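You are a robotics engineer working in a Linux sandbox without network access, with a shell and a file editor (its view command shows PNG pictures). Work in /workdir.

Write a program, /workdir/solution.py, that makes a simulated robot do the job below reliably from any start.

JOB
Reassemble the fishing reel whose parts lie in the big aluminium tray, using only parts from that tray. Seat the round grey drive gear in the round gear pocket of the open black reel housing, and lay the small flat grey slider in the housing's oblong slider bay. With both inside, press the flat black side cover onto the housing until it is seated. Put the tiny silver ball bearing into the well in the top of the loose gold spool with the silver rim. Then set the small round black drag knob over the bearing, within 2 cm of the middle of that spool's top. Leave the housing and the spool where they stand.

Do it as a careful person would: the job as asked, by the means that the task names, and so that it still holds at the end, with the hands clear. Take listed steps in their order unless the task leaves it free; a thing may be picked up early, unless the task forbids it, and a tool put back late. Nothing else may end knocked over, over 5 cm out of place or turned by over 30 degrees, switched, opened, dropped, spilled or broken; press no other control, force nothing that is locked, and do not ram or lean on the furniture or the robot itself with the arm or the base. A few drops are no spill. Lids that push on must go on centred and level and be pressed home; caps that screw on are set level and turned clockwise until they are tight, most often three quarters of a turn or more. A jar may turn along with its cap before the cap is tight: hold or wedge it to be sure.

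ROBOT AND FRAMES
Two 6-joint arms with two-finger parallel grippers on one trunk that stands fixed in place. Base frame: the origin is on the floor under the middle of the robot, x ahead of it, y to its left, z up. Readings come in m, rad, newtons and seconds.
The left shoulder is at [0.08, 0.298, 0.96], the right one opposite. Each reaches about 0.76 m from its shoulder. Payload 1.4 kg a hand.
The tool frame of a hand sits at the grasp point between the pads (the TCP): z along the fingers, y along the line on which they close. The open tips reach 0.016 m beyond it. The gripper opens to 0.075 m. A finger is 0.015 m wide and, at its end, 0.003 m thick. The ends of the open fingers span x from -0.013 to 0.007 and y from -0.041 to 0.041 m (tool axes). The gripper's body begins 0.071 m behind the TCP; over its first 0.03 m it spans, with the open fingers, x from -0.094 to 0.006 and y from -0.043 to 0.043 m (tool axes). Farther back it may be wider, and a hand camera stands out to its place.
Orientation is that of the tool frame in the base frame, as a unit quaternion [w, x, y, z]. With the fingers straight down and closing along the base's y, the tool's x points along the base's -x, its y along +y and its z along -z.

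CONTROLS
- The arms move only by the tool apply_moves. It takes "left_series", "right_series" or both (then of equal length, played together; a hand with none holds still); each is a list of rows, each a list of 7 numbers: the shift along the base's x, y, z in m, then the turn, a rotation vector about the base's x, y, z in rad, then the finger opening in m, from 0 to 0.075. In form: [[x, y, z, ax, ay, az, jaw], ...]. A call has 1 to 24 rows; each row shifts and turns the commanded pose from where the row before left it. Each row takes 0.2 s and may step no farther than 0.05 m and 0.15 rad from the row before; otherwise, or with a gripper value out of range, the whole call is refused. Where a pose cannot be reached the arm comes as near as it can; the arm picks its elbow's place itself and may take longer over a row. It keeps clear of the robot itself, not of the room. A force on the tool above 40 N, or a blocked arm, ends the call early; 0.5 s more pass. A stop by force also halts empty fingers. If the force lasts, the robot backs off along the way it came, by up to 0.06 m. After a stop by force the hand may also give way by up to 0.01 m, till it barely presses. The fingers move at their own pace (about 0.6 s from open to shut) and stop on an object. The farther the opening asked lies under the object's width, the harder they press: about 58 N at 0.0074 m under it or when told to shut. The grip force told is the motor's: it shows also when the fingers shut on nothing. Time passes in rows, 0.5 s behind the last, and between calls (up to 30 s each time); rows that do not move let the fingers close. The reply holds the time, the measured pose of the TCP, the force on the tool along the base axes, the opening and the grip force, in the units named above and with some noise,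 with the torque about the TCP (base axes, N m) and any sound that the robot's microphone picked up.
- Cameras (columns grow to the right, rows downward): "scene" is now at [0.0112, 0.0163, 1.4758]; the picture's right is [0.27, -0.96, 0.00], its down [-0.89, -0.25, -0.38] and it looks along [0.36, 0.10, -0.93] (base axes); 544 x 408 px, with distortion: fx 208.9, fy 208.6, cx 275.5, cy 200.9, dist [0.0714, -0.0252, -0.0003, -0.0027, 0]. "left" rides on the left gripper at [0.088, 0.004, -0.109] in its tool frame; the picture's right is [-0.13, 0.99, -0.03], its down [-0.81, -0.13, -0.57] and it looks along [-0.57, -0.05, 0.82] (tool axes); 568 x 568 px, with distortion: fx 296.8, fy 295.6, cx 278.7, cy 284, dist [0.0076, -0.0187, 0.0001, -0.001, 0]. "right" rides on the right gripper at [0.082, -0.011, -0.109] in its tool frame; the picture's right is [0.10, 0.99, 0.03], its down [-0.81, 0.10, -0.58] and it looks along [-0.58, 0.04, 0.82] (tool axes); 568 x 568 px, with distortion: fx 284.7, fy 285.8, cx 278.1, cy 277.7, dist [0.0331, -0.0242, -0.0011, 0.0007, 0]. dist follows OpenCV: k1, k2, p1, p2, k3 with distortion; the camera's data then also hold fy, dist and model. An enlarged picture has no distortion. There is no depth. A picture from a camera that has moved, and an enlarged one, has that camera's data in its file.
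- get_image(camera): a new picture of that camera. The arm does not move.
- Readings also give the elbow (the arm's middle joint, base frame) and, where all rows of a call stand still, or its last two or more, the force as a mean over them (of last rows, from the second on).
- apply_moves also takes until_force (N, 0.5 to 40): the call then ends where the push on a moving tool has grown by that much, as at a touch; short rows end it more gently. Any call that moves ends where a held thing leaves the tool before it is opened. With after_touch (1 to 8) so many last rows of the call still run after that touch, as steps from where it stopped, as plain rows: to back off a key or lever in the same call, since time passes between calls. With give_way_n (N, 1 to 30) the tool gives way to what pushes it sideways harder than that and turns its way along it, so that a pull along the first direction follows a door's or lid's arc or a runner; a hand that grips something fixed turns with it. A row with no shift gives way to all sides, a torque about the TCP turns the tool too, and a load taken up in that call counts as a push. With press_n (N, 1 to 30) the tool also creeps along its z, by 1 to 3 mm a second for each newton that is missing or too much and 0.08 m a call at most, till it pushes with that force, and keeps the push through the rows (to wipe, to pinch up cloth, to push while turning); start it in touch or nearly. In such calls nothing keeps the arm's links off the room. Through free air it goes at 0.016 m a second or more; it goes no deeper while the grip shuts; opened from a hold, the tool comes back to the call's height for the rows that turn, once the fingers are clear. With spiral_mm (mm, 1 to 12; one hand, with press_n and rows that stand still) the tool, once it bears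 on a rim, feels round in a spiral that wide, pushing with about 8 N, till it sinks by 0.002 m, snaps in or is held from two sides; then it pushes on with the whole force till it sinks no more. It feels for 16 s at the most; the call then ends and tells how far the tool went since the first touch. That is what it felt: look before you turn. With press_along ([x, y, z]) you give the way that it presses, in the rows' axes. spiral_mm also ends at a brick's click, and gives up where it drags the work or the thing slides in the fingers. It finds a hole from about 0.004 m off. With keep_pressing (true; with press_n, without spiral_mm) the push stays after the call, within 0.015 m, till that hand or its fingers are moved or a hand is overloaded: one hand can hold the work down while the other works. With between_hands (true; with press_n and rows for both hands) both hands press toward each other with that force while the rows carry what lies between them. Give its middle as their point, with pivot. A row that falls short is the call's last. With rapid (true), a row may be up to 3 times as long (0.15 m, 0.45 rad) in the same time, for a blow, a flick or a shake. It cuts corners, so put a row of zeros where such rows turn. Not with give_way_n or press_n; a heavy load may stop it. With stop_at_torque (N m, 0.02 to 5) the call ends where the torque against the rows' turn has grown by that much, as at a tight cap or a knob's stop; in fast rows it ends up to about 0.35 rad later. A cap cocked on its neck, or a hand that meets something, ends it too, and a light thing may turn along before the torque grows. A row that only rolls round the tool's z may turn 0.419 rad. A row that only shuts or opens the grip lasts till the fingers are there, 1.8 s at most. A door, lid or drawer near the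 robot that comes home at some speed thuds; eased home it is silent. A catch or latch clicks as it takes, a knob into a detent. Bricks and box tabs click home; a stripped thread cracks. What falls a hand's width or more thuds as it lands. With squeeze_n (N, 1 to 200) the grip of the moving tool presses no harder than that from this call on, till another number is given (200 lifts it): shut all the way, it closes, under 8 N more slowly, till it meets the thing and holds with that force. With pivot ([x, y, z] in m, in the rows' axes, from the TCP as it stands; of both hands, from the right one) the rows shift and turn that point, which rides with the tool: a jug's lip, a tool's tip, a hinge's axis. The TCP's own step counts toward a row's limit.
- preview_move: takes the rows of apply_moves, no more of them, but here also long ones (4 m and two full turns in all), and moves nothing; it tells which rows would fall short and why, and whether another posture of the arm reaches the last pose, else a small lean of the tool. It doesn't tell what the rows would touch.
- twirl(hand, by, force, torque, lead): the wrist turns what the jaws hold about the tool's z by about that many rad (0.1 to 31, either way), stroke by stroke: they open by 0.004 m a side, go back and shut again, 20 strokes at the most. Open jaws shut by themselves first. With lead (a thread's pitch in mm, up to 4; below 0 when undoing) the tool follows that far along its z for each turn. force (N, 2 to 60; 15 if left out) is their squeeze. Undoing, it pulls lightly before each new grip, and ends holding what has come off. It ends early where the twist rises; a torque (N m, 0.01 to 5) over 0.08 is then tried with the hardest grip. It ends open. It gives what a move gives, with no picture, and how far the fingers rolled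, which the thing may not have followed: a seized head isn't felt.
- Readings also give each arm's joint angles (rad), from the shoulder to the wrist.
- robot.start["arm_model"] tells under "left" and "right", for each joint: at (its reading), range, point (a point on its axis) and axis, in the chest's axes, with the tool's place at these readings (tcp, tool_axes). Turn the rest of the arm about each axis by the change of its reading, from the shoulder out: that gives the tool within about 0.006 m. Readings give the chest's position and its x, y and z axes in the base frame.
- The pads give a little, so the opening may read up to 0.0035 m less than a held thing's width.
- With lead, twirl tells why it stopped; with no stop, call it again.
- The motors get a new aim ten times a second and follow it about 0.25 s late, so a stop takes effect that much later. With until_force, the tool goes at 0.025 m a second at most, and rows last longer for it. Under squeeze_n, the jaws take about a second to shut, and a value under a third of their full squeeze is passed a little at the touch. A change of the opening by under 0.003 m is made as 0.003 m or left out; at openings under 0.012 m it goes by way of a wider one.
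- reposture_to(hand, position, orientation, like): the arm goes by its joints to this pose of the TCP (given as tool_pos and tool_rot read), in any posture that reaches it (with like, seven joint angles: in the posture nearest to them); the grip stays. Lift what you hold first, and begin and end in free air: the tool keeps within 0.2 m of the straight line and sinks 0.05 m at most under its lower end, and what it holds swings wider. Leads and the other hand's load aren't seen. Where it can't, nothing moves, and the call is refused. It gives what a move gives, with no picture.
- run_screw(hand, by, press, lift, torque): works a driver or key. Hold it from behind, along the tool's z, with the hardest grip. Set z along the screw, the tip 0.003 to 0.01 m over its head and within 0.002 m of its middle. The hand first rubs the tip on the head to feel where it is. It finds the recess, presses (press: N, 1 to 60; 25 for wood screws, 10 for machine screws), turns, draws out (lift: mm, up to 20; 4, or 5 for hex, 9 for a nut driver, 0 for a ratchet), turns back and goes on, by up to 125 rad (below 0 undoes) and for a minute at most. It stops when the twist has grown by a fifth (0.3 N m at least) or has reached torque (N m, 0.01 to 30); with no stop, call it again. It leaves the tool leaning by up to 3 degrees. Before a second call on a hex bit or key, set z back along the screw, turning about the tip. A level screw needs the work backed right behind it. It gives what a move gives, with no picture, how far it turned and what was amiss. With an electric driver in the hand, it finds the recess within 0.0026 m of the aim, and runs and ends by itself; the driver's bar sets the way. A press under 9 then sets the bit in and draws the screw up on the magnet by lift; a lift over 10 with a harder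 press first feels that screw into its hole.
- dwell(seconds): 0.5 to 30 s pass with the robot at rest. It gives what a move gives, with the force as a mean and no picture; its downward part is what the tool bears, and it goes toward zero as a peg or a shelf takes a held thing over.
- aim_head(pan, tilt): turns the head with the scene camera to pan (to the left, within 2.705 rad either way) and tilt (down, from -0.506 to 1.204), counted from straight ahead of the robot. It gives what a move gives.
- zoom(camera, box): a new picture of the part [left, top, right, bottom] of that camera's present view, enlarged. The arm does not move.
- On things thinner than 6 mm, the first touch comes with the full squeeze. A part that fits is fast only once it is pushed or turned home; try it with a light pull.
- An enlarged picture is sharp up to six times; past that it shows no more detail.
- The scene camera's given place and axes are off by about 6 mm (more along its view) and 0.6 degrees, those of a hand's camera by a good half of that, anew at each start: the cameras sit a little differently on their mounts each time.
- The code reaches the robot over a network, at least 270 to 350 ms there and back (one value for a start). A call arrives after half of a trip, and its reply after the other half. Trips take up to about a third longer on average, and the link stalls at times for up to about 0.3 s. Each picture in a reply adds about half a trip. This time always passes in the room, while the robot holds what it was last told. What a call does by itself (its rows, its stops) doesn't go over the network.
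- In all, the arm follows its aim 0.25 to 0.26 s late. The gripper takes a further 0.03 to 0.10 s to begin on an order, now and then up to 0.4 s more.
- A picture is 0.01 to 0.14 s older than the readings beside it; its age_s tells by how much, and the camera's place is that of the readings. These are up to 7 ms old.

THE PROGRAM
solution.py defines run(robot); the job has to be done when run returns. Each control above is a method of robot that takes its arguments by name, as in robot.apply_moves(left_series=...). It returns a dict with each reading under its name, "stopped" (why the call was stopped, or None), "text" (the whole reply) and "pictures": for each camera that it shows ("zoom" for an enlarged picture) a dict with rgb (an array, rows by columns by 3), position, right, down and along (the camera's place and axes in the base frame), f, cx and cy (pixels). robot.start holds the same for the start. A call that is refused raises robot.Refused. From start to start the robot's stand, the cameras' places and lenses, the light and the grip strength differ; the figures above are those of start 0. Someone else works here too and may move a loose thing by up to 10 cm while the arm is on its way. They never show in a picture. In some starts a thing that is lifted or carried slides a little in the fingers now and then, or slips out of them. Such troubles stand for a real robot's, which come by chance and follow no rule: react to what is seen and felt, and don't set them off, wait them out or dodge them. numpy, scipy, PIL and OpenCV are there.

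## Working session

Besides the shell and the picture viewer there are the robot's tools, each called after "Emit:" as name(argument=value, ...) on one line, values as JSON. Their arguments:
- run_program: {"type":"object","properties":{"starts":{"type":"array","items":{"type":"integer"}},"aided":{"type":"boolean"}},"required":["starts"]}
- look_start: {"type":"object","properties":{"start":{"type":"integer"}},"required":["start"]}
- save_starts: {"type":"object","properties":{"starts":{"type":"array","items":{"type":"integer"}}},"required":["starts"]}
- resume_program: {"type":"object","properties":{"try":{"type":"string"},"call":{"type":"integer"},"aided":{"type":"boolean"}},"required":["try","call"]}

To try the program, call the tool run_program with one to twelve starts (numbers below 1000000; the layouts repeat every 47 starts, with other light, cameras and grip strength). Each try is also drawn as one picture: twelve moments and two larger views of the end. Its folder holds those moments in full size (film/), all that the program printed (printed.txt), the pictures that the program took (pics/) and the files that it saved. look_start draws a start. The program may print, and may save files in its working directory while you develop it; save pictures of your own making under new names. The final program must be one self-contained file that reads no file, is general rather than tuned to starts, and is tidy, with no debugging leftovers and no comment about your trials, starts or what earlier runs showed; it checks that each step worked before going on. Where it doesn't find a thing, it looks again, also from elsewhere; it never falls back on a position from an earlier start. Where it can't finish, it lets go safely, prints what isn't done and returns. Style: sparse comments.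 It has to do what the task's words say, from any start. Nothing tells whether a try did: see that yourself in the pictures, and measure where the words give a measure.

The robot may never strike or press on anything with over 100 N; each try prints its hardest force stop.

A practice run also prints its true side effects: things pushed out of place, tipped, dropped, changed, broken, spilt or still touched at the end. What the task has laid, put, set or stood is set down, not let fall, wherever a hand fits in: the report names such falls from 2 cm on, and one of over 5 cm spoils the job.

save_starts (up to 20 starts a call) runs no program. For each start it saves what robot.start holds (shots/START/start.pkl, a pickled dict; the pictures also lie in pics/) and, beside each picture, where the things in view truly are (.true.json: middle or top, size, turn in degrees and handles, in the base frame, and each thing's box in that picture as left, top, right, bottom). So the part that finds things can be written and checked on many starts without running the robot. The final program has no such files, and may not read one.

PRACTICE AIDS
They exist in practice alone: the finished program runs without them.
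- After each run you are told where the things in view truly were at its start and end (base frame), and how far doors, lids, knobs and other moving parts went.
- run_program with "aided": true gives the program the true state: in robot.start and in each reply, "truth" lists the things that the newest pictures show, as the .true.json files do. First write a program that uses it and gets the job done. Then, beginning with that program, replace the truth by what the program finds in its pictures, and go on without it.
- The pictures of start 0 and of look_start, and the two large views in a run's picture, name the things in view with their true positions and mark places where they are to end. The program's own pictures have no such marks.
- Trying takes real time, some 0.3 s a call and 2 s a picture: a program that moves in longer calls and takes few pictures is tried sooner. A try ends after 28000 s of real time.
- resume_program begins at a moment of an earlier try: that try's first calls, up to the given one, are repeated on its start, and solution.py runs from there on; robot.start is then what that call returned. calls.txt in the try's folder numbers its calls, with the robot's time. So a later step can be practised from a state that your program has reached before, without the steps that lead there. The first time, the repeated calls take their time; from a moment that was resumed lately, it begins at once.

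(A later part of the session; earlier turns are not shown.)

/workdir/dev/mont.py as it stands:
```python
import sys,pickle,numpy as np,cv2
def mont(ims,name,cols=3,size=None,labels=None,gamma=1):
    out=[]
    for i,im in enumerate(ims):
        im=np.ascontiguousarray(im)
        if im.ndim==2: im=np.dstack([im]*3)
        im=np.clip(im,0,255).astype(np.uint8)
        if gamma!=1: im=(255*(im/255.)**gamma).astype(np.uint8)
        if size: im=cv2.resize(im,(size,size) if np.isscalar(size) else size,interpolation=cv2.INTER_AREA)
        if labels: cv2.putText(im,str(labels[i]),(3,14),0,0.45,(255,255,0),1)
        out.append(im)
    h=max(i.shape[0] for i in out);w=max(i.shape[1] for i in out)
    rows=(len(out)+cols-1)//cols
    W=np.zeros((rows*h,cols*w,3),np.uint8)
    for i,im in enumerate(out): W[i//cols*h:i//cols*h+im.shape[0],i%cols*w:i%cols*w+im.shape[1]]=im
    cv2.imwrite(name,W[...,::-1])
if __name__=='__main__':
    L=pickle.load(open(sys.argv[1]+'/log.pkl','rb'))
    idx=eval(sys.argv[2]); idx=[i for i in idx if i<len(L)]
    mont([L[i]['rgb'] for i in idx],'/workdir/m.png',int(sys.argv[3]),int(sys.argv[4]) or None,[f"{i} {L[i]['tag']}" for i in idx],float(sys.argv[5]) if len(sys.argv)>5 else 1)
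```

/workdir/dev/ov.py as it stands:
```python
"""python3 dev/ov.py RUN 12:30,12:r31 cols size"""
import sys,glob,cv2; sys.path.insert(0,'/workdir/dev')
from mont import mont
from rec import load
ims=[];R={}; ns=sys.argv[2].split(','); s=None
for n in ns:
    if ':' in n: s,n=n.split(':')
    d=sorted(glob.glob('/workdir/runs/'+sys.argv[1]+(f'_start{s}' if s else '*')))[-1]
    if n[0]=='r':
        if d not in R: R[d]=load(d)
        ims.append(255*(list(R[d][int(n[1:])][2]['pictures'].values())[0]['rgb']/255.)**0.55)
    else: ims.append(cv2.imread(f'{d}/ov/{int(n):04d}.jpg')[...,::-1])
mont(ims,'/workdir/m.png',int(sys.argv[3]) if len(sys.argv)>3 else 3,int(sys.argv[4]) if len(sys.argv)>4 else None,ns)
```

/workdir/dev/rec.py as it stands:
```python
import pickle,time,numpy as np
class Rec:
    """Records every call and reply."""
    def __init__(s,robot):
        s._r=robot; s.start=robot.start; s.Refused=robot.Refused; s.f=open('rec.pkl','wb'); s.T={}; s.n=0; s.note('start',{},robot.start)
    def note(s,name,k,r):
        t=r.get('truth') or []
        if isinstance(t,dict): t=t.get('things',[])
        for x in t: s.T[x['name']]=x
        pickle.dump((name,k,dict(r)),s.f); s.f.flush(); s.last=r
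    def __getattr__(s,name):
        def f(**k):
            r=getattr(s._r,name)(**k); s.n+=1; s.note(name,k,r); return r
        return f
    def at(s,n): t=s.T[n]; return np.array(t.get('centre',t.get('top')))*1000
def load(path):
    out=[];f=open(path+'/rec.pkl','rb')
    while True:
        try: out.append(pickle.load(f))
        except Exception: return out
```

Emit:
run_program(starts=[0,1,2,3,4,26], aided=true)

```text
start 0: the program ran to its end; ended at 894 s after 385 calls; force stops 0; side effects: none; picture: runs/029_start0/film.png
truly, at the start (base frame, m): main drive gear middle [0.505, -0.013, 0.774], turned 64.0 degrees; gear pocket top [0.474, 0.145, 0.768], turned -111.0 degrees; oscillation slider middle [0.489, 0.099, 0.769], turned -97.0 degrees; slider bay top [0.481, 0.161, 0.773], turned -111.0 degrees; open reel housing middle [0.451, 0.138, 0.774], turned -111.0 degrees; large ball bearing middle [0.312, 0.066, 0.767], turned -108.0 degrees; gold spool well top [0.31, 0.19, 0.788], turned -85.0 degrees; loose drag knob middle [0.374, 0.118, 0.77], turned -159.0 degrees; gold spool middle [0.31, 0.19, 0.781], turned -85.0 degrees; green handled pliers handle middle [0.365, -0.287, 0.768], turned to 0.0 degrees (shut 0.0, open 32.0); green handled pliers middle [0.374, -0.276, 0.768], turned 180.0 degrees; fresh tissue middle [0.499, -0.433, 0.802], its own corners [[0.548, -0.378, 0.803], [0.428, -0.412, 0.805], [0.45, -0.487, 0.79], [0.57, -0.454, 0.793]], 100% lying open; small blue pliers handle middle [0.386, -0.246, 0.767], turned to -0.0 degrees (shut 0.0, open 32.0); striped tissue pack middle [0.496, -0.403, 0.781]; small blue pliers middle [0.396, -0.237, 0.767], turned 173.0 degrees; claw hammer middle [0.455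, -0.316, 0.774], turned -153.0 degrees
truly, at the end (base frame, m): main drive gear middle [0.469, 0.136, 0.776], turned 107.0 degrees; gear pocket top [0.469, 0.136, 0.768], turned -114.0 degrees; slider bay top [0.478, 0.152, 0.773], turned -114.0 degrees; open reel housing middle [0.446, 0.131, 0.774], turned -114.0 degrees; large ball bearing middle [0.31, 0.157, 0.767], turned -104.0 degrees; gold spool well top [0.311, 0.19, 0.788], turned -85.0 degrees; loose drag knob middle [0.368, 0.121, 0.77], turned -166.0 degrees; gold spool middle [0.311, 0.19, 0.781], turned -85.0 degrees; green handled pliers handle middle [0.365, -0.287, 0.768], turned to 0.0 degrees (shut 0.0, open 32.0); green handled pliers middle [0.374, -0.276, 0.768], turned 180.0 degrees; small blue pliers handle middle [0.386, -0.246, 0.767], turned to -0.0 degrees (shut 0.0, open 32.0); small blue pliers middle [0.396, -0.237, 0.767], turned 173.0 degrees; yellow lined reel crank middle [0.464, 0.288, 0.776], turned to 0.0 degrees (shut 0.0, open 360.0); stubby screwdriver middle [0.353, -0.17, 0.775], turned 159.0 degrees; claw hammer middle [0.455, -0.316, 0.774], turned -153.0 degrees; folded used tissue middle [0.393, 0.19, 0.768], its own corners [[0.384, 0.222, 0.766], [0.381, 0.222, 0.766], [0.381, 0.221, 0.766], [0.384, 0.222, 0.767]], 29% lying open
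truly, parts that move: green handled pliers handle turns from 0 (shut) to 32 (open) degrees: 0 at the start, 0 to 0 on the way, 0 at the end; small blue pliers handle turns from 0 (shut) to 32 (open) degrees: -0 at the start, -0 to -0 on the way, -0 at the end; yellow lined reel crank turns from 0 (shut) to 360 (open) degrees: 0 at the start, 0 to 0 on the way, 0 at the end; blue banded reel crank turns from 0 (shut) to 360 (open) degrees: 0 at the start, 0 to 0 on the way, 0 at the end; multitool handle turns from 42 (shut) to 0 (open) degrees: 0 at the start, 0 to 0 on the way, 0 at the end
Setback: DROPPED gear 0.87.
Setback: DROPPED slider 0.73.
Setback: DROPPED cover 1.00.
Setback: the cover does not come to lie square on the housing.
Setback: DROPPED bearing 0.83.
Setback: the bearing is not where it was expected.
Setback: the left camera does not see its fingers.
Setback: the bearing is not where it was expected.
Setback: the bearing is not where it was expected.
Setback: the bearing is not where it was expected.
Setback: the left camera does not see its fingers.
Not done, these parts are not fitted: bearing, knob

start 1: the program ran to its end; ended at 552 s after 230 calls; force stops 0; side effects: none; picture: runs/029_start1/film.png
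truly, at the start (base frame, m): main drive gear middle [0.585, -0.085, 0.762], turned -57.0 degrees; gear pocket top [0.56, 0.073, 0.756], turned -114.0 degrees; oscillation slider middle [0.574, 0.027, 0.758], turned -100.0 degrees; slider bay top [0.569, 0.089, 0.761], turned -114.0 degrees; open reel housing middle [0.538, 0.068, 0.762], turned -114.0 degrees; large ball bearing middle [0.394, -0.003, 0.756], turned -84.0 degrees; gold spool well top [0.399, 0.126, 0.777], turned -88.0 degrees; loose drag knob middle [0.458, 0.055, 0.759], turned 129.0 degrees; gold spool middle [0.399, 0.126, 0.77], turned -88.0 degrees; green handled pliers handle middle [0.42, -0.363, 0.756], turned to 0.0 degrees (shut 0.0, open 32.0); green handled pliers middle [0.429, -0.352, 0.756], turned -179.0 degrees; small blue pliers handle middle [0.455, -0.314, 0.755], turned to 0.0 degrees (shut 0.0, open 32.0); reel side cover middle [0.408, 0.05, 0.758], turned -88.0 degrees; small blue pliers middle [0.465, -0.305, 0.755], turned 171.0 degrees; stubby screwdriver middle [0.428, -0.249, 0.763], turned -174.0 degrees; folded used tissue middle [0.481, 0.123, 0.756], its own corners [[0.474, 0.155, 0.754], [0.471, 0.154, 0.754], [0.471, 0.154, 0.755], [0.474, 0.155, 0.755]], 29% lying open
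truly, at the end (base frame, m): main drive gear middle [0.559, 0.077, 0.765], turned -31.0 degrees; gear pocket top [0.559, 0.077, 0.756], turned -113.0 degrees; oscillation slider middle [0.57, 0.098, 0.765], turned -119.0 degrees; slider bay top [0.568, 0.093, 0.761], turned -113.0 degrees; open reel housing middle [0.537, 0.071, 0.762], turned -113.0 degrees; large ball bearing middle [0.394, -0.003, 0.756], turned -84.0 degrees; gold spool well top [0.399, 0.126, 0.777], turned -88.0 degrees; loose drag knob middle [0.459, 0.055, 0.759], turned 129.0 degrees; gold spool middle [0.399, 0.126, 0.77], turned -88.0 degrees; green handled pliers middle [0.429, -0.352, 0.756], turned -179.0 degrees; green handled pliers handle middle [0.42, -0.363, 0.756], turned to 0.0 degrees (shut 0.0, open 32.0); stubby screwdriver middle [0.428, -0.249, 0.763], turned -174.0 degrees; small blue pliers handle middle [0.455, -0.314, 0.755], turned to 0.0 degrees (shut 0.0, open 32.0); small blue pliers middle [0.465, -0.305, 0.755], turned 171.0 degrees; sandpaper strip middle [0.377, -0.151, 0.754], turned -62.0 degrees; sandpaper strip middle [0.379, -0.144, 0.754], turned -56.0 degrees
truly, parts that move: green handled pliers handle turns from 0 (shut) to 32 (open) degrees: 0 at the start, 0 to 0 on the way, 0 at the end; small blue pliers handle turns from 0 (shut) to 32 (open) degrees: 0 at the start, 0 to 0 on the way, 0 at the end; blue banded reel crank turns from 0 (shut) to 360 (open) degrees: 0 at the start, 0 to 0 on the way, 0 at the end; multitool handle turns from 42 (shut) to 0 (open) degrees: 0 at the start, 0 to 0 on the way, 0 at the end
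Setback: DROPPED gear 1.00.
Setback: DROPPED slider 1.00.
Setback: stopped in row 5 (left hand): the held thing left the tool; the commanded pose is now the measured one.
Setback: DROPPED cover 0.55.
Setback: the right camera does not see its fingers.
Setback: the fingers do not get down to the gear.
Setback: the housing is not where it was expected.
Not done, these parts are not fitted: gear, slider, cover, bearing, knob

start 2: the program ran to its end; ended at 592 s after 204 calls; force stops 0; side effects: none; picture: runs/029_start2/film.png
truly, at the start (base frame, m): main drive gear middle [0.509, -0.072, 0.763], turned -59.0 degrees; gear pocket top [0.483, 0.087, 0.757], turned -113.0 degrees; oscillation slider middle [0.503, 0.013, 0.759], turned -96.0 degrees; slider bay top [0.491, 0.103, 0.762], turned -113.0 degrees; open reel housing middle [0.46, 0.081, 0.763], turned -113.0 degrees; large ball bearing middle [0.319, 0.012, 0.756], turned -84.0 degrees; gold spool well top [0.321, 0.137, 0.778], turned -87.0 degrees; loose drag knob middle [0.383, 0.063, 0.759], turned 109.0 degrees; gold spool middle [0.321, 0.137, 0.771], turned -87.0 degrees; fresh tissue middle [0.489, -0.492, 0.791], its own corners [[0.54, -0.438, 0.792], [0.419, -0.468, 0.794], [0.438, -0.544, 0.78], [0.559, -0.515, 0.782]], 100% lying open; striped tissue pack middle [0.486, -0.461, 0.77]; green handled pliers handle middle [0.354, -0.355, 0.757], turned to 0.0 degrees (shut 0.0, open 32.0); green handled pliers middle [0.36, -0.342, 0.757], turned -170.0 degrees; claw hammer middle [0.449, -0.373, 0.763], turned -155.0 degrees; small blue pliers handle middle [0.396, -0.306, 0.756], turned to 0.0 degrees (shut 0.0, open 32.0); small blue pliers middle [0.407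, -0.298, 0.756], turned 170.0 degrees
truly, at the end (base frame, m): main drive gear middle [0.481, 0.087, 0.765], turned -9.0 degrees; gear pocket top [0.481, 0.088, 0.757], turned -113.0 degrees; oscillation slider middle [0.489, 0.104, 0.766], turned -113.0 degrees; slider bay top [0.49, 0.104, 0.762], turned -113.0 degrees; open reel housing middle [0.459, 0.081, 0.763], turned -113.0 degrees; large ball bearing middle [0.319, 0.012, 0.756], turned -84.0 degrees; gold spool well top [0.321, 0.137, 0.778], turned -87.0 degrees; loose drag knob middle [0.383, 0.063, 0.759], turned 109.0 degrees; gold spool middle [0.321, 0.137, 0.771], turned -87.0 degrees; green handled pliers middle [0.36, -0.342, 0.757], turned -170.0 degrees; green handled pliers handle middle [0.354, -0.355, 0.757], turned to 0.0 degrees (shut 0.0, open 32.0); stubby screwdriver middle [0.368, -0.237, 0.764], turned -175.0 degrees; small blue pliers handle middle [0.396, -0.306, 0.756], turned to 0.0 degrees (shut 0.0, open 32.0); small blue pliers middle [0.407, -0.298, 0.756], turned 170.0 degrees; bottle cap middle [0.576, -0.278, 0.959], turned -87.0 degrees; claw hammer middle [0.449, -0.373, 0.763], turned -155.0 degrees
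truly, parts that move: green handled pliers handle turns from 0 (shut) to 32 (open) degrees: 0 at the start, 0 to 0 on the way, 0 at the end; small blue pliers handle turns from 0 (shut) to 32 (open) degrees: 0 at the start, 0 to 0 on the way, 0 at the end; yellow lined reel crank turns from 0 (shut) to 360 (open) degrees: 0 at the start, 0 to 0 on the way, 0 at the end; blue banded reel crank turns from 0 (shut) to 360 (open) degrees: 0 at the start, 0 to 0 on the way, 0 at the end; multitool handle turns from 42 (shut) to 0 (open) degrees: 0.2 at the start, 0.2 to 0.2 on the way, 0.2 at the end
Setback: DROPPED gear 0.55.
Setback: DROPPED slider 0.75.
Setback: DROPPED cover 0.71.
Setback: the cover was not found.
Setback: the left camera does not see its fingers.
Setback: the left camera does not see its fingers.
Setback: the left camera does not see its fingers.
Setback: the left camera does not see its fingers.
Setback: the left camera does not see its fingers.
Not done, these parts are not fitted: gear, slider, cover, bearing, knob

start 3: the program ran to its end; ended at 966 s after 438 calls; force stops 0; side effects: none; picture: runs/029_start3/film.png
truly, at the start (base frame, m): main drive gear middle [0.54, -0.148, 0.766], turned -81.0 degrees; gear pocket top [0.527, 0.012, 0.76], turned -118.0 degrees; oscillation slider middle [0.538, -0.036, 0.762], turned 118.0 degrees; slider bay top [0.536, 0.027, 0.765], turned -118.0 degrees; open reel housing middle [0.504, 0.007, 0.766], turned -118.0 degrees; large ball bearing middle [0.351, -0.049, 0.76], turned -114.0 degrees; gold spool well top [0.37, 0.075, 0.781], turned -92.0 degrees; loose drag knob middle [0.425, -0.003, 0.763], turned -95.0 degrees; gold spool middle [0.37, 0.075, 0.774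], turned -92.0 degrees; stubby screwdriver middle [0.371, -0.287, 0.767], turned 166.0 degrees; sandpaper strip middle [0.339, -0.196, 0.758], turned -121.0 degrees; sandpaper strip middle [0.342, -0.182, 0.758], turned -165.0 degrees; sandpaper strip middle [0.328, -0.199, 0.758], turned -66.0 degrees; sandpaper strip middle [0.331, -0.192, 0.758], turned -61.0 degrees; sandpaper strip middle [0.346, -0.171, 0.758], turned -103.0 degrees; sandpaper strip middle [0.357, -0.161, 0.758], turned -166.0 degrees
truly, at the end (base frame, m): main drive gear middle [0.521, 0.01, 0.769], turned 7.0 degrees; gear pocket top [0.521, 0.01, 0.76], turned -119.0 degrees; slider bay top [0.531, 0.025, 0.765], turned -119.0 degrees; open reel housing middle [0.498, 0.006, 0.766], turned -119.0 degrees; large ball bearing middle [0.37, 0.076, 0.783], turned -88.0 degrees; gold spool well top [0.369, 0.074, 0.781], turned -93.0 degrees; loose drag knob middle [0.37, 0.075, 0.795], turned -100.0 degrees; gold spool middle [0.369, 0.074, 0.774], turned -93.0 degrees; stubby screwdriver middle [0.371, -0.287, 0.767], turned 166.0 degrees; green handled pliers middle [0.379, -0.395, 0.76], turned 173.0 degrees; small blue pliers middle [0.401, -0.358, 0.759], turned 166.0 degrees; small blue pliers handle middle [0.389, -0.365, 0.759], turned to 0.0 degrees (shut 0.0, open 32.0); green handled pliers handle middle [0.368, -0.405, 0.76], turned to 0.0 degrees (shut 0.0, open 32.0); sandpaper strip middle [0.328, -0.199, 0.758], turned -66.0 degrees; sandpaper strip middle [0.339, -0.196, 0.758], turned -121.0 degrees; sandpaper strip middle [0.331, -0.192, 0.758], turned -61.0 degrees
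truly, parts that move: small blue pliers handle turns from 0 (shut) to 32 (open) degrees: 0 at the start, 0 to 0 on the way, 0 at the end; green handled pliers handle turns from 0 (shut) to 32 (open) degrees: 0 at the start, 0 to 0 on the way, 0 at the end; blue banded reel crank turns from 0 (shut) to 360 (open) degrees: 0 at the start, 0 to 0 on the way, 0 at the end
Setback: DROPPED gear 0.86.
Setback: DROPPED slider 0.74.
Setback: DROPPED cover 1.00.
Setback: a pose is out of the left arm's reach.
Setback: the fingers do not get down to the bearing.
Setback: DROPPED bearing 0.47.
Setback: DROPPED knob 0.84.
The reel is assembled.

start 4: the program ran to its end; ended at 427 s after 155 calls; force stops 0; side effects: none; picture: runs/029_start4/film.png
truly, at the start (base frame, m): main drive gear middle [0.497, -0.148, 0.766], turned -81.0 degrees; gear pocket top [0.493, 0.013, 0.76], turned -122.0 degrees; oscillation slider middle [0.501, -0.035, 0.761], turned -113.0 degrees; slider bay top [0.504, 0.028, 0.765], turned -122.0 degrees; open reel housing middle [0.47, 0.01, 0.766], turned -122.0 degrees; large ball bearing middle [0.316, -0.042, 0.759], turned -112.0 degrees; gold spool well top [0.341, 0.086, 0.78], turned -96.0 degrees; loose drag knob middle [0.391, 0.004, 0.762], turned 123.0 degrees; gold spool middle [0.341, 0.086, 0.773], turned -96.0 degrees; folded used tissue middle [0.422, 0.072, 0.76], its own corners [[0.419, 0.105, 0.758], [0.416, 0.105, 0.758], [0.416, 0.105, 0.758], [0.419, 0.105, 0.759]], 29% lying open; yellow lined reel crank middle [0.509, 0.155, 0.768], turned to 0.0 degrees (shut 0.0, open 360.0); reel side cover middle [0.339, 0.01, 0.762], turned -96.0 degrees; medium flat screwdriver bit middle [0.505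, 0.109, 0.761], turned 133.0 degrees; large cross screwdriver bit middle [0.51, 0.084, 0.761], turned 179.0 degrees; bit extension middle [0.524, 0.082, 0.762], turned -93.0 degrees; green handled pliers handle middle [0.31, -0.393, 0.76], turned to 0.0 degrees (shut 0.0, open 32.0)
truly, at the end (base frame, m): main drive gear middle [0.488, 0.017, 0.768], turned -47.0 degrees; gear pocket top [0.488, 0.016, 0.76], turned -123.0 degrees; oscillation slider middle [0.503, 0.017, 0.772], turned -117.0 degrees; slider bay top [0.499, 0.03, 0.765], turned -123.0 degrees; open reel housing middle [0.465, 0.014, 0.766], turned -123.0 degrees; large ball bearing middle [0.316, -0.042, 0.759], turned -112.0 degrees; gold spool well top [0.341, 0.086, 0.78], turned -96.0 degrees; loose drag knob middle [0.39, 0.005, 0.762], turned 123.0 degrees; gold spool middle [0.341, 0.086, 0.773], turned -96.0 degrees; bottle cap middle [0.533, -0.361, 0.962], turned -96.0 degrees; stubby screwdriver middle [0.319, -0.293, 0.767], turned 179.0 degrees; green handled pliers middle [0.321, -0.384, 0.76], turned 170.0 degrees; green handled pliers handle middle [0.31, -0.393, 0.76], turned to 0.0 degrees (shut 0.0, open 32.0); small blue pliers middle [0.363, -0.356, 0.759], turned 162.0 degrees; small blue pliers handle middle [0.351, -0.363, 0.759], turned to 0.0 degrees (shut 0.0, open 32.0); claw hammer middle [0.393, -0.437, 0.766], turned -163.0 degrees
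truly, parts that move: yellow lined reel crank turns from 0 (shut) to 360 (open) degrees: 0 at the start, 0 to 0 on the way, 0 at the end; green handled pliers handle turns from 0 (shut) to 32 (open) degrees: 0 at the start, 0 to 0 on the way, 0 at the end; small blue pliers handle turns from 0 (shut) to 32 (open) degrees: 0 at the start, 0 to 0 on the way, 0 at the end; blue banded reel crank turns from 0 (shut) to 360 (open) degrees: 0 at the start, 0 to 0 on the way, 0 at the end
Setback: DROPPED gear 1.00.
Setback: DROPPED slider 0.87.
Setback: the fingers did not close on the slider.
Setback: the slider is not where it was expected.
Setback: the slider or its place is out of reach.
Setback: the slider or its place is out of reach.
Setback: the slider or its place is out of reach.
Setback: the slider or its place is out of reach.
Not done, these parts are not fitted: slider, cover, bearing, knob

start 26: the program ran to its end; ended at 528 s after 206 calls; force stops 0; side effects: main gear tipped; picture: runs/029_start26/film.png
truly, at the start (base frame, m): main drive gear middle [0.563, -0.161, 0.766], turned -16.0 degrees; gear pocket top [0.556, -0.001, 0.76], turned -120.0 degrees; oscillation slider middle [0.571, -0.051, 0.762], turned 112.0 degrees; slider bay top [0.566, 0.014, 0.765], turned -120.0 degrees; open reel housing middle [0.533, -0.004, 0.766], turned -120.0 degrees; large ball bearing middle [0.385, -0.057, 0.76], turned -86.0 degrees; gold spool well top [0.402, 0.069, 0.781], turned -94.0 degrees; loose drag knob middle [0.453, -0.012, 0.763], turned -13.0 degrees; gold spool middle [0.402, 0.069, 0.774], turned -94.0 degrees; green handled pliers handle middle [0.381, -0.411, 0.76], turned to 0.0 degrees (shut 0.0, open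 32.0); fresh tissue middle [0.491, -0.576, 0.794], its own corners [[0.548, -0.529, 0.795], [0.424, -0.543, 0.797], [0.433, -0.621, 0.783], [0.557, -0.607, 0.785]], 100% lying open; green handled pliers middle [0.392, -0.401, 0.76], turned 171.0 degrees; striped tissue pack middle [0.492, -0.545, 0.773]; folded used tissue middle [0.483, 0.057, 0.76], its own corners [[0.479, 0.09, 0.758], [0.476, 0.09, 0.758], [0.476, 0.089, 0.759], [0.479, 0.089, 0.759]], 29% lying open; claw hammer middle [0.465, -0.453, 0.766], turned -162.0 degrees; small blue pliers handle middle [0.421, -0.38, 0.759], turned to 0.0 degrees (shut 0.0, open 32.0)
truly, at the end (base frame, m): main drive gear middle [0.574, -0.046, 0.766], turned 49.0 degrees; gear pocket top [0.556, -0.001, 0.76], turned -120.0 degrees; oscillation slider middle [0.572, -0.051, 0.762], turned 112.0 degrees; slider bay top [0.566, 0.014, 0.765], turned -120.0 degrees; open reel housing middle [0.533, -0.004, 0.766], turned -120.0 degrees; large ball bearing middle [0.385, -0.057, 0.76], turned -86.0 degrees; gold spool well top [0.402, 0.069, 0.781], turned -94.0 degrees; loose drag knob middle [0.453, -0.009, 0.763], turned -54.0 degrees; gold spool middle [0.402, 0.069, 0.774], turned -94.0 degrees; stubby screwdriver middle [0.397, -0.305, 0.767], turned -172.0 degrees; green handled pliers middle [0.392, -0.401, 0.76], turned 171.0 degrees; green handled pliers handle middle [0.381, -0.411, 0.76], turned to 0.0 degrees (shut 0.0, open 32.0); small blue pliers middle [0.433, -0.373, 0.759], turned 163.0 degrees; small blue pliers handle middle [0.421, -0.38, 0.759], turned to 0.0 degrees (shut 0.0, open 32.0); sandpaper strip middle [0.349, -0.204, 0.758], turned -68.0 degrees; sandpaper strip middle [0.36,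 -0.2, 0.758], turned -123.0 degrees
truly, parts that move: green handled pliers handle turns from 0 (shut) to 32 (open) degrees: 0 at the start, 0 to 0 on the way, 0 at the end; small blue pliers handle turns from 0 (shut) to 32 (open) degrees: 0 at the start, 0 to 0 on the way, 0 at the end; blue banded reel crank turns from 0 (shut) to 360 (open) degrees: 0 at the start, 0 to 0 on the way, 0 at the end
Setback: DROPPED gear 0.84.
Setback: the fingers did not close on the gear.
Setback: the gear is not where it was expected.
Setback: the fingers did not close on the gear.
Setback: the fingers did not close on the gear.
Setback: the fingers did not close on the gear.
Setback: the fingers did not close on the gear.
Not done, these parts are not fitted: gear, slider, cover, bearing, knob
```

```bash
cd /workdir && for s in 0 1 2 3 4 26; do echo "== $s"; grep -E 'PRINT|\] R |  plan' runs/029_start$s/log.txt | grep -v 'R True housing gear' | sed -E 's/ +/ /g; s/base \[.*//; s/PRINT Setback: //; s/mid \[[^]]*\] yaw/yaw/' | cut -c1-135 | awk '{k=$2 $3 $4 $5 $7; if(k!=p) print; p=k}' | grep -v 'R True housing slider' | head -26; done
```

```text
== 0
[8] plan 4.0 left housing [0. 0.] [ 24. -4.8 -20.2]
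[28] DROPPED gear 0.87.
[41] R False floor gear at [136.9 87.7 0.1] yaw 109.3 tilt 0.2 | true mid [137. 86.9 8.6] yaw 177 tilt 0 
[41] plan 4.1 right housing [0. 0.] [24. 3.6 48. ]
[85] plan 2.5 left housing [-18.5 1.5] [ 24. -7. -21.]
[103] DROPPED slider 0.73.
[109] R False housing slider at [-6. 13.4 12.4] yaw 3.3 tilt 6.8 | true mid [-3.2 10.6 22.6] yaw 3 tilt 7 
[109] plan 12.3 left housing [-18.5 1.5] [ 28. -17.6 -20.9]
[137] plan 0.8 left housing [0. 0.] [ 0. 5.7 -20.9]
[155] DROPPED cover 1.00.
[161] R False housing cover at [ 2. 1.1 19.2] yaw 0.3 tilt 0.9 | true mid [-9.5 4.8 21.6] yaw 0 tilt 1 
[161] plan 1.3 left housing [0. 0.] [ 20. -20.7 -21. ]
[257] the cover does not come to lie square on the housing.
[270] R True housing cover at [-0.7 0.6 13.3] yaw 0.8 tilt 0.9 | true mid [-11.1 2.7 20.6] yaw 1 tilt 0 
[289] R True housing cover at [ 0.1 0.1 14.6] yaw 0.5 tilt 0.7 | true mid [-11.1 2.7 19.6] yaw 1 tilt 0 
[289] plan 0.1 left spool [0. 0.] [ 4. -44. -39.8]
[311] DROPPED bearing 0.83.
[316] R True housing cover at [ 0.1 0.1 14.7] yaw 0.7 tilt 0.7 | true mid [-11.1 2.7 19.6] yaw 1 tilt 0 
[316] R False floor bearing at [ 1.2 -33.1 -0.2] yaw 4.3 tilt 0.8 | true mid [ -1. -33. 2.1] yaw -19 tilt 0 
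[316] plan 0.4 left spool [0. 0.] [ 0. -60.7 -24.4]
[326] the bearing is not where it was expected.
[334] R True housing cover at [ 0.2 -0. 14.6] yaw 0.7 tilt 0.8 | true mid [-11.1 2.7 19.6] yaw 1 tilt 0 
[334] R False floor bearing at [ 2.3 -32.5 -0.1] yaw 3.7 tilt 0.4 | true mid [ -1. -33. 2.1] yaw -19 tilt 0 
[334] plan 0.5 left spool [0. 0.] [ 0. -60.5 -24.5]
[337] the left camera does not see its fingers.
[340] R True housing cover at [ 0.2 -0. 14.6] yaw 0.8 tilt 0.8 | true mid [-11.1 2.7 19.6] yaw 1 tilt 0 
== 1
[8] plan 6.2 right housing [0. 0.] [32. 7.5 37.3]
[30] DROPPED gear 1.00.
[36] plan 5.3 left housing [-18.5 1.5] [ 32. -9.4 -23.1]
[56] DROPPED slider 1.00.
[65] plan 1.9 left housing [0. 0.] [ 20. 2.6 -23.4]
[81] stopped in row 5 (left hand): the held thing left the tool; the commanded pose is now the measured one.
[87] R False floor cover at [ 87.4 -131.7 -0.2] yaw 19.9 tilt 0.1 | true mid [ 76. -131.4 4.6] yaw 20 tilt 0 
[87] plan 2.6 left housing [0. 0.] [ 24. -3.8 -23.7]
[104] DROPPED cover 0.55.
[113] R False floor gear unknown
[113] R False floor slider unknown
[113] R False floor cover unknown
[126] the right camera does not see its fingers.
[129] R False floor gear at [-1.8 2.2 0. ] yaw 109.2 tilt 0.2 | true mid [-1.3 0.5 11.6] yaw 82 tilt 0 
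[129] R False floor slider at [-21.9 7.6 0.1] yaw -0.2 tilt 0.3 | true mid [-18.7 2.6 11.6] yaw 0 tilt 0 
[129] R False floor cover at [ 32.2 -54.3 -0.3] yaw 10.0 tilt 0.9 | true mid [ 23.8 -58.4 14.6] yaw 9 tilt 4 
[129] plan 4.3 left housing [0. 0.] [ 20. -9.1 -24.3]
[174] the fingers do not get down to the gear.
[181] R False floor gear unknown
[181] R False floor slider unknown
[181] R False floor cover unknown
[186] plan 5.5 left housing [0. 0.] [ 20. -23.7 -23.6]
[220] the housing is not where it was expected.
[230] PRINT Not done, these parts are not fitted: gear, slider, cover, bearing, knob
== 2
[8] plan 3.7 right housing [0. 0.] [24. 11.3 41.7]
[31] DROPPED gear 0.55.
[37] R False housing gear at [51.3 31.6 5.1] yaw 113.5 tilt 18.3 | true mid [49.3 29.6 12.6] yaw 82 tilt 18 
[37] plan 0.7 left housing [0. 0.] [ 0. -47.3 -26.7]
[74] plan 3.5 left housing [-18.5 1.5] [ 28. -5.7 -22.8]
[91] DROPPED slider 0.75.
[97] R False housing slider at [-1.5 20.2 7.9] yaw 4.3 tilt 3.2 | true mid [ 2.3 15.1 22.6] yaw 4 tilt 6 
[97] plan 25.2 left housing [-18.5 1.5] [ 28. -18.5 -22.9]
[126] plan 0.6 left housing [0. 0.] [ 4. 3.1 -22.7]
[143] DROPPED cover 0.71.
[149] R False None cover unknown
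[163] the cover was not found.
[169] R False floor gear unknown
[169] R False floor slider unknown
[169] R False None cover unknown
[172] the left camera does not see its fingers.
[175] R False floor gear unknown
[175] R False floor slider unknown
[175] R False None cover unknown
[178] the left camera does not see its fingers.
[184] R False floor gear unknown
[184] R False floor slider unknown
[184] R False None cover unknown
[187] the left camera does not see its fingers.
[190] R False floor gear unknown
[190] R False floor slider unknown
== 3
[8] plan 3.7 right housing [0. 0.] [24. 1.6 33. ]
[28] DROPPED gear 0.86.
[34] R False housing gear at [ 2.5 25.3 13.1] yaw -3.5 tilt 0.7 | true mid [ 3.4 23.3 25.6] yaw 94 tilt 0 
[34] plan 4.8 right housing [0. 0.] [24. 1.8 34.2]
[91] plan 7.6 right tray [-35.3 88.5] [24. 27.9 27.5]
[109] DROPPED slider 0.74.
[115] R False floor slider at [ 31. -78.3 0.1] yaw -123.7 tilt 0.1 | true mid [ 32.4 -77.9 4.6] yaw -124 tilt 0 
[115] plan 5.2 left housing [-18.5 1.5] [ 24. 28.1 -28.2]
[145] plan 2.2 left housing [0. 0.] [ 20. -2.5 -28.3]
[163] DROPPED cover 1.00.
[169] R False housing cover at [ 1.2 -1.7 18.6] yaw -0.1 tilt 0.2 | true mid [-10.3 2.4 20.6] yaw 0 tilt 0 
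[169] plan 1.8 left housing [0. 0.] [ 20. -28.6 -28.4]
[221] a pose is out of the left arm's reach.
[233] R True housing cover at [-0.3 0.8 12.7] yaw -0.3 tilt 0.8 | true mid [-11.2 2.3 20.6] yaw -1 tilt 0 
[270] R True housing cover at [ 0.2 0.1 14.7] yaw -0.1 tilt 0.3 | true mid [-10.9 3.1 19.6] yaw 0 tilt 0 
[270] plan 0.0 left spool [0. 0.] [ 4. -50.6 -36.5]
[308] the fingers do not get down to the bearing.
[313] R True housing cover at [ 0.1 0. 14.7] yaw -0.0 tilt 0.3 | true mid [-10.9 3.1 19.6] yaw 0 tilt 0 
[313] plan 0.0 left spool [0. 0.] [ 4. -50.7 -36.5]
[334] DROPPED bearing 0.47.
[343] R True housing cover at [ 0.1 0. 14.7] yaw -0.0 tilt 0.3 | true mid [-10.9 3.1 19.6] yaw 0 tilt 0 
[343] R False spool bearing at [-16.7 -66. 0.3] yaw -6.4 tilt 18.2 | true mid [-12. -67. 2.1] yaw -14 tilt 0 
[343] plan 0.7 right spool [0. 0.] [16. 30.8 50.2]
[377] R True housing cover at [ 0.2 -0.1 14.7] yaw 0.0 tilt 0.4 | true mid [-10.9 3.1 19.6] yaw 0 tilt 0 
[377] R True spool bearing at [-0. 0.6 23.2] yaw 11.9 tilt 8.7 | true mid [ 0. 1. 25.1] yaw 4 tilt 0 
[377] plan 0.1 left spool [0. 0.] [ 4. -26.1 -37.4]
== 4
[8] plan 3.7 right housing [0. 0.] [24. 3.3 35.1]
[28] DROPPED gear 1.00.
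[34] R False floor gear at [-0.7 1.2 0. ] yaw 122.8 tilt 0.1 | true mid [ 0. 0. 10.6] yaw 75 tilt 0 
[34] plan 1.8 left housing [0. 0.] [ 16. -32.8 -32.9]
[73] plan 3.3 left housing [-18.5 1.5] [ 28. -23.2 -31.9]
[90] DROPPED slider 0.87.
[96] R False None slider unknown
[101] plan 0.9 left housing [-18.5 1.5] [ 12. -20.6 -32. ]
[111] the fingers did not close on the slider.
[120] R False None slider unknown
[135] plan 1.3 left housing [-18.5 1.5] [ 16. -40.3 -32. ]
[142] the slider is not where it was expected.
[146] R False housing slider at [-10.3 14.8 7.2] yaw -175.6 tilt 34.0 | true mid [-9. 12. 14.6] yaw 6 tilt 46 
[146] the slider or its place is out of reach.
[150] R False housing slider at [-10.4 14.6 7.3] yaw -175.2 tilt 34.3 | true mid [-9. 12. 14.6] yaw 6 tilt 46 
[150] the slider or its place is out of reach.
[151] R False housing slider at [-10.4 14.6 7.4] yaw -175.1 tilt 34.5 | true mid [-9. 12. 14.6] yaw 6 tilt 46 
[151] the slider or its place is out of reach.
[155] R False housing slider at [-10.4 14.6 7.3] yaw -175.0 tilt 34.6 | true mid [-9. 12. 14.6] yaw 6 tilt 46 
[155] the slider or its place is out of reach.
[155] PRINT Not done, these parts are not fitted: slider, cover, bearing, knob
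== 26
[8] plan 3.7 right housing [0. 0.] [24. -0.8 30. ]
[37] DROPPED gear 0.84.
[43] R False housing gear at [ 61.6 -85.1 1.1] yaw 115.5 tilt 11.2 | true mid [30. 38.1 8.6] yaw 168 tilt 125 
[43] plan 2.5 right housing [0. 0.] [20. 51. 30.8]
[61] the fingers did not close on the gear.
[76] R False housing gear at [ 63.5 -87.6 3.8] yaw 116.9 tilt 15.0 | true mid [30. 38.1 8.6] yaw 169 tilt 124 
[76] plan 3.3 right housing [0. 0.] [20. 20.3 30. ]
[106] the gear is not where it was expected.
[111] R False floor gear at [ 57.9 -84.6 -0.2] yaw 115.7 tilt 0.0 | true mid [30. 38.1 8.6] yaw 169 tilt 124 
[111] plan 2.8 right housing [0. 0.] [20. 35.8 30.5]
[123] the fingers did not close on the gear.
[134] R False None gear unknown
[139] plan 2.7 right housing [0. 0.] [16. 36.3 31. ]
[154] the fingers did not close on the gear.
[162] R False floor gear at [ 59.1 -83.7 -0.4] yaw 116.7 tilt 0.1 | true mid [30. 38.1 8.6] yaw 169 tilt 124 
[162] plan 2.7 right housing [0. 0.] [16. 36.5 31.2]
[173] the fingers did not close on the gear.
[184] R False floor gear at [ 59.1 -86.1 -0.1] yaw 119.0 tilt 0.1 | true mid [30. 38.1 8.6] yaw 169 tilt 124 
[184] plan 2.7 right housing [0. 0.] [20. 35.3 30. ]
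[199] the fingers did not close on the gear.
[206] PRINT Not done, these parts are not fitted: gear, slider, cover, bearing, knob
```

```bash
cd /workdir && python3 dev/ov.py 029 0:326,0:337,1:113,2:149,4:96,4:111,26:43,26:61,3:343 3 520
```

```text
[ WARN:0@0.016] global loadsave.cpp:275 findDecoder imread_('/workdir/runs/029_start4/ov/0111.jpg'): can't open/read file: check file path/integrity
Traceback (most recent call last):
  File "/workdir/dev/ov.py", line 12, in <module>
    else: ims.append(cv2.imread(f'{d}/ov/{int(n):04d}.jpg')[...,::-1])
                     ~~~~~~~~~~~~~~~~~~~~~~~~~~~~~~~~~~~~~~^^^^^^^^^^
TypeError: 'NoneType' object is not subscriptable
```

View /workdir/m.png

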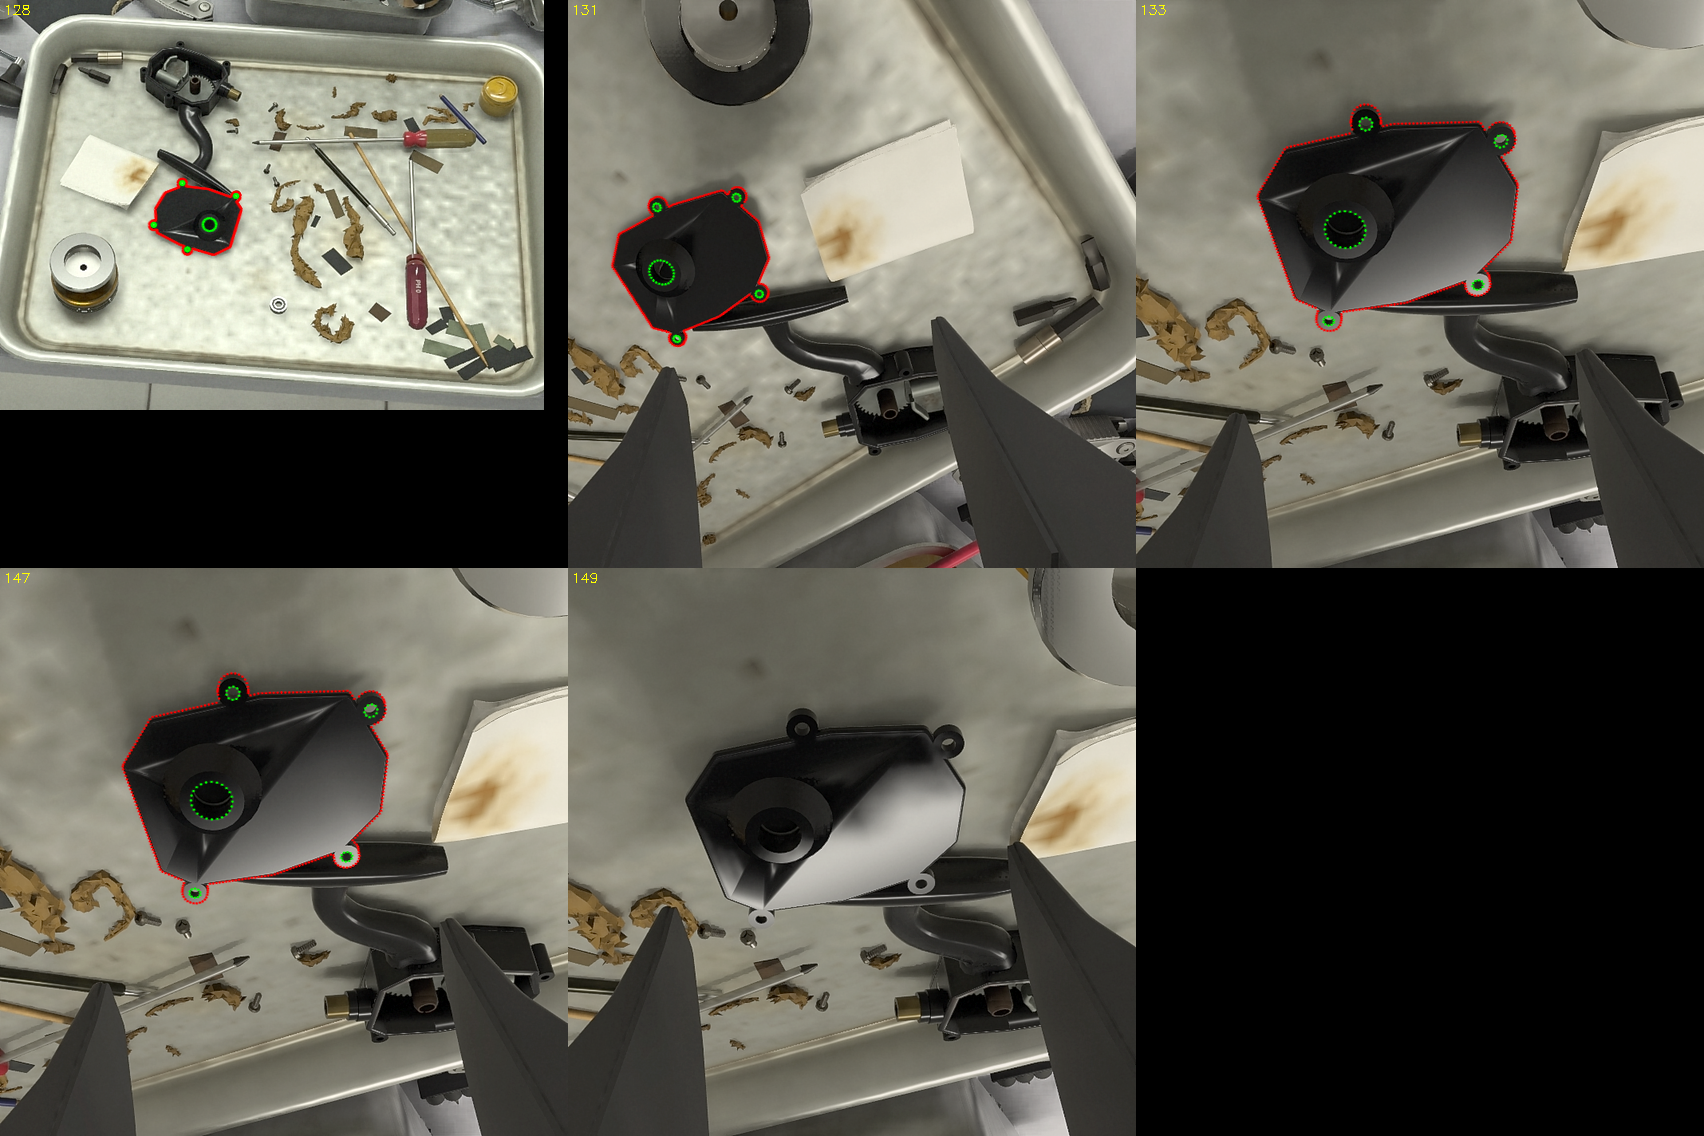

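```bash
cd /workdir && python3 - <<'E'
from dev.ed import *
sub('dev/ov.py',"cv2.imread(f'{d}/ov/{int(n):04d}.jpg')","cv2.imread([p for p in sorted(glob.glob(d+'/ov/*.jpg')) if int(p[-8:-4])<=int(n)][-1])")
E
python3 dev/ov.py 029 0:326,0:337,1:113,2:149,4:96,4:111,26:43,26:61,3:343 3 500
```

```text
(no output)
```

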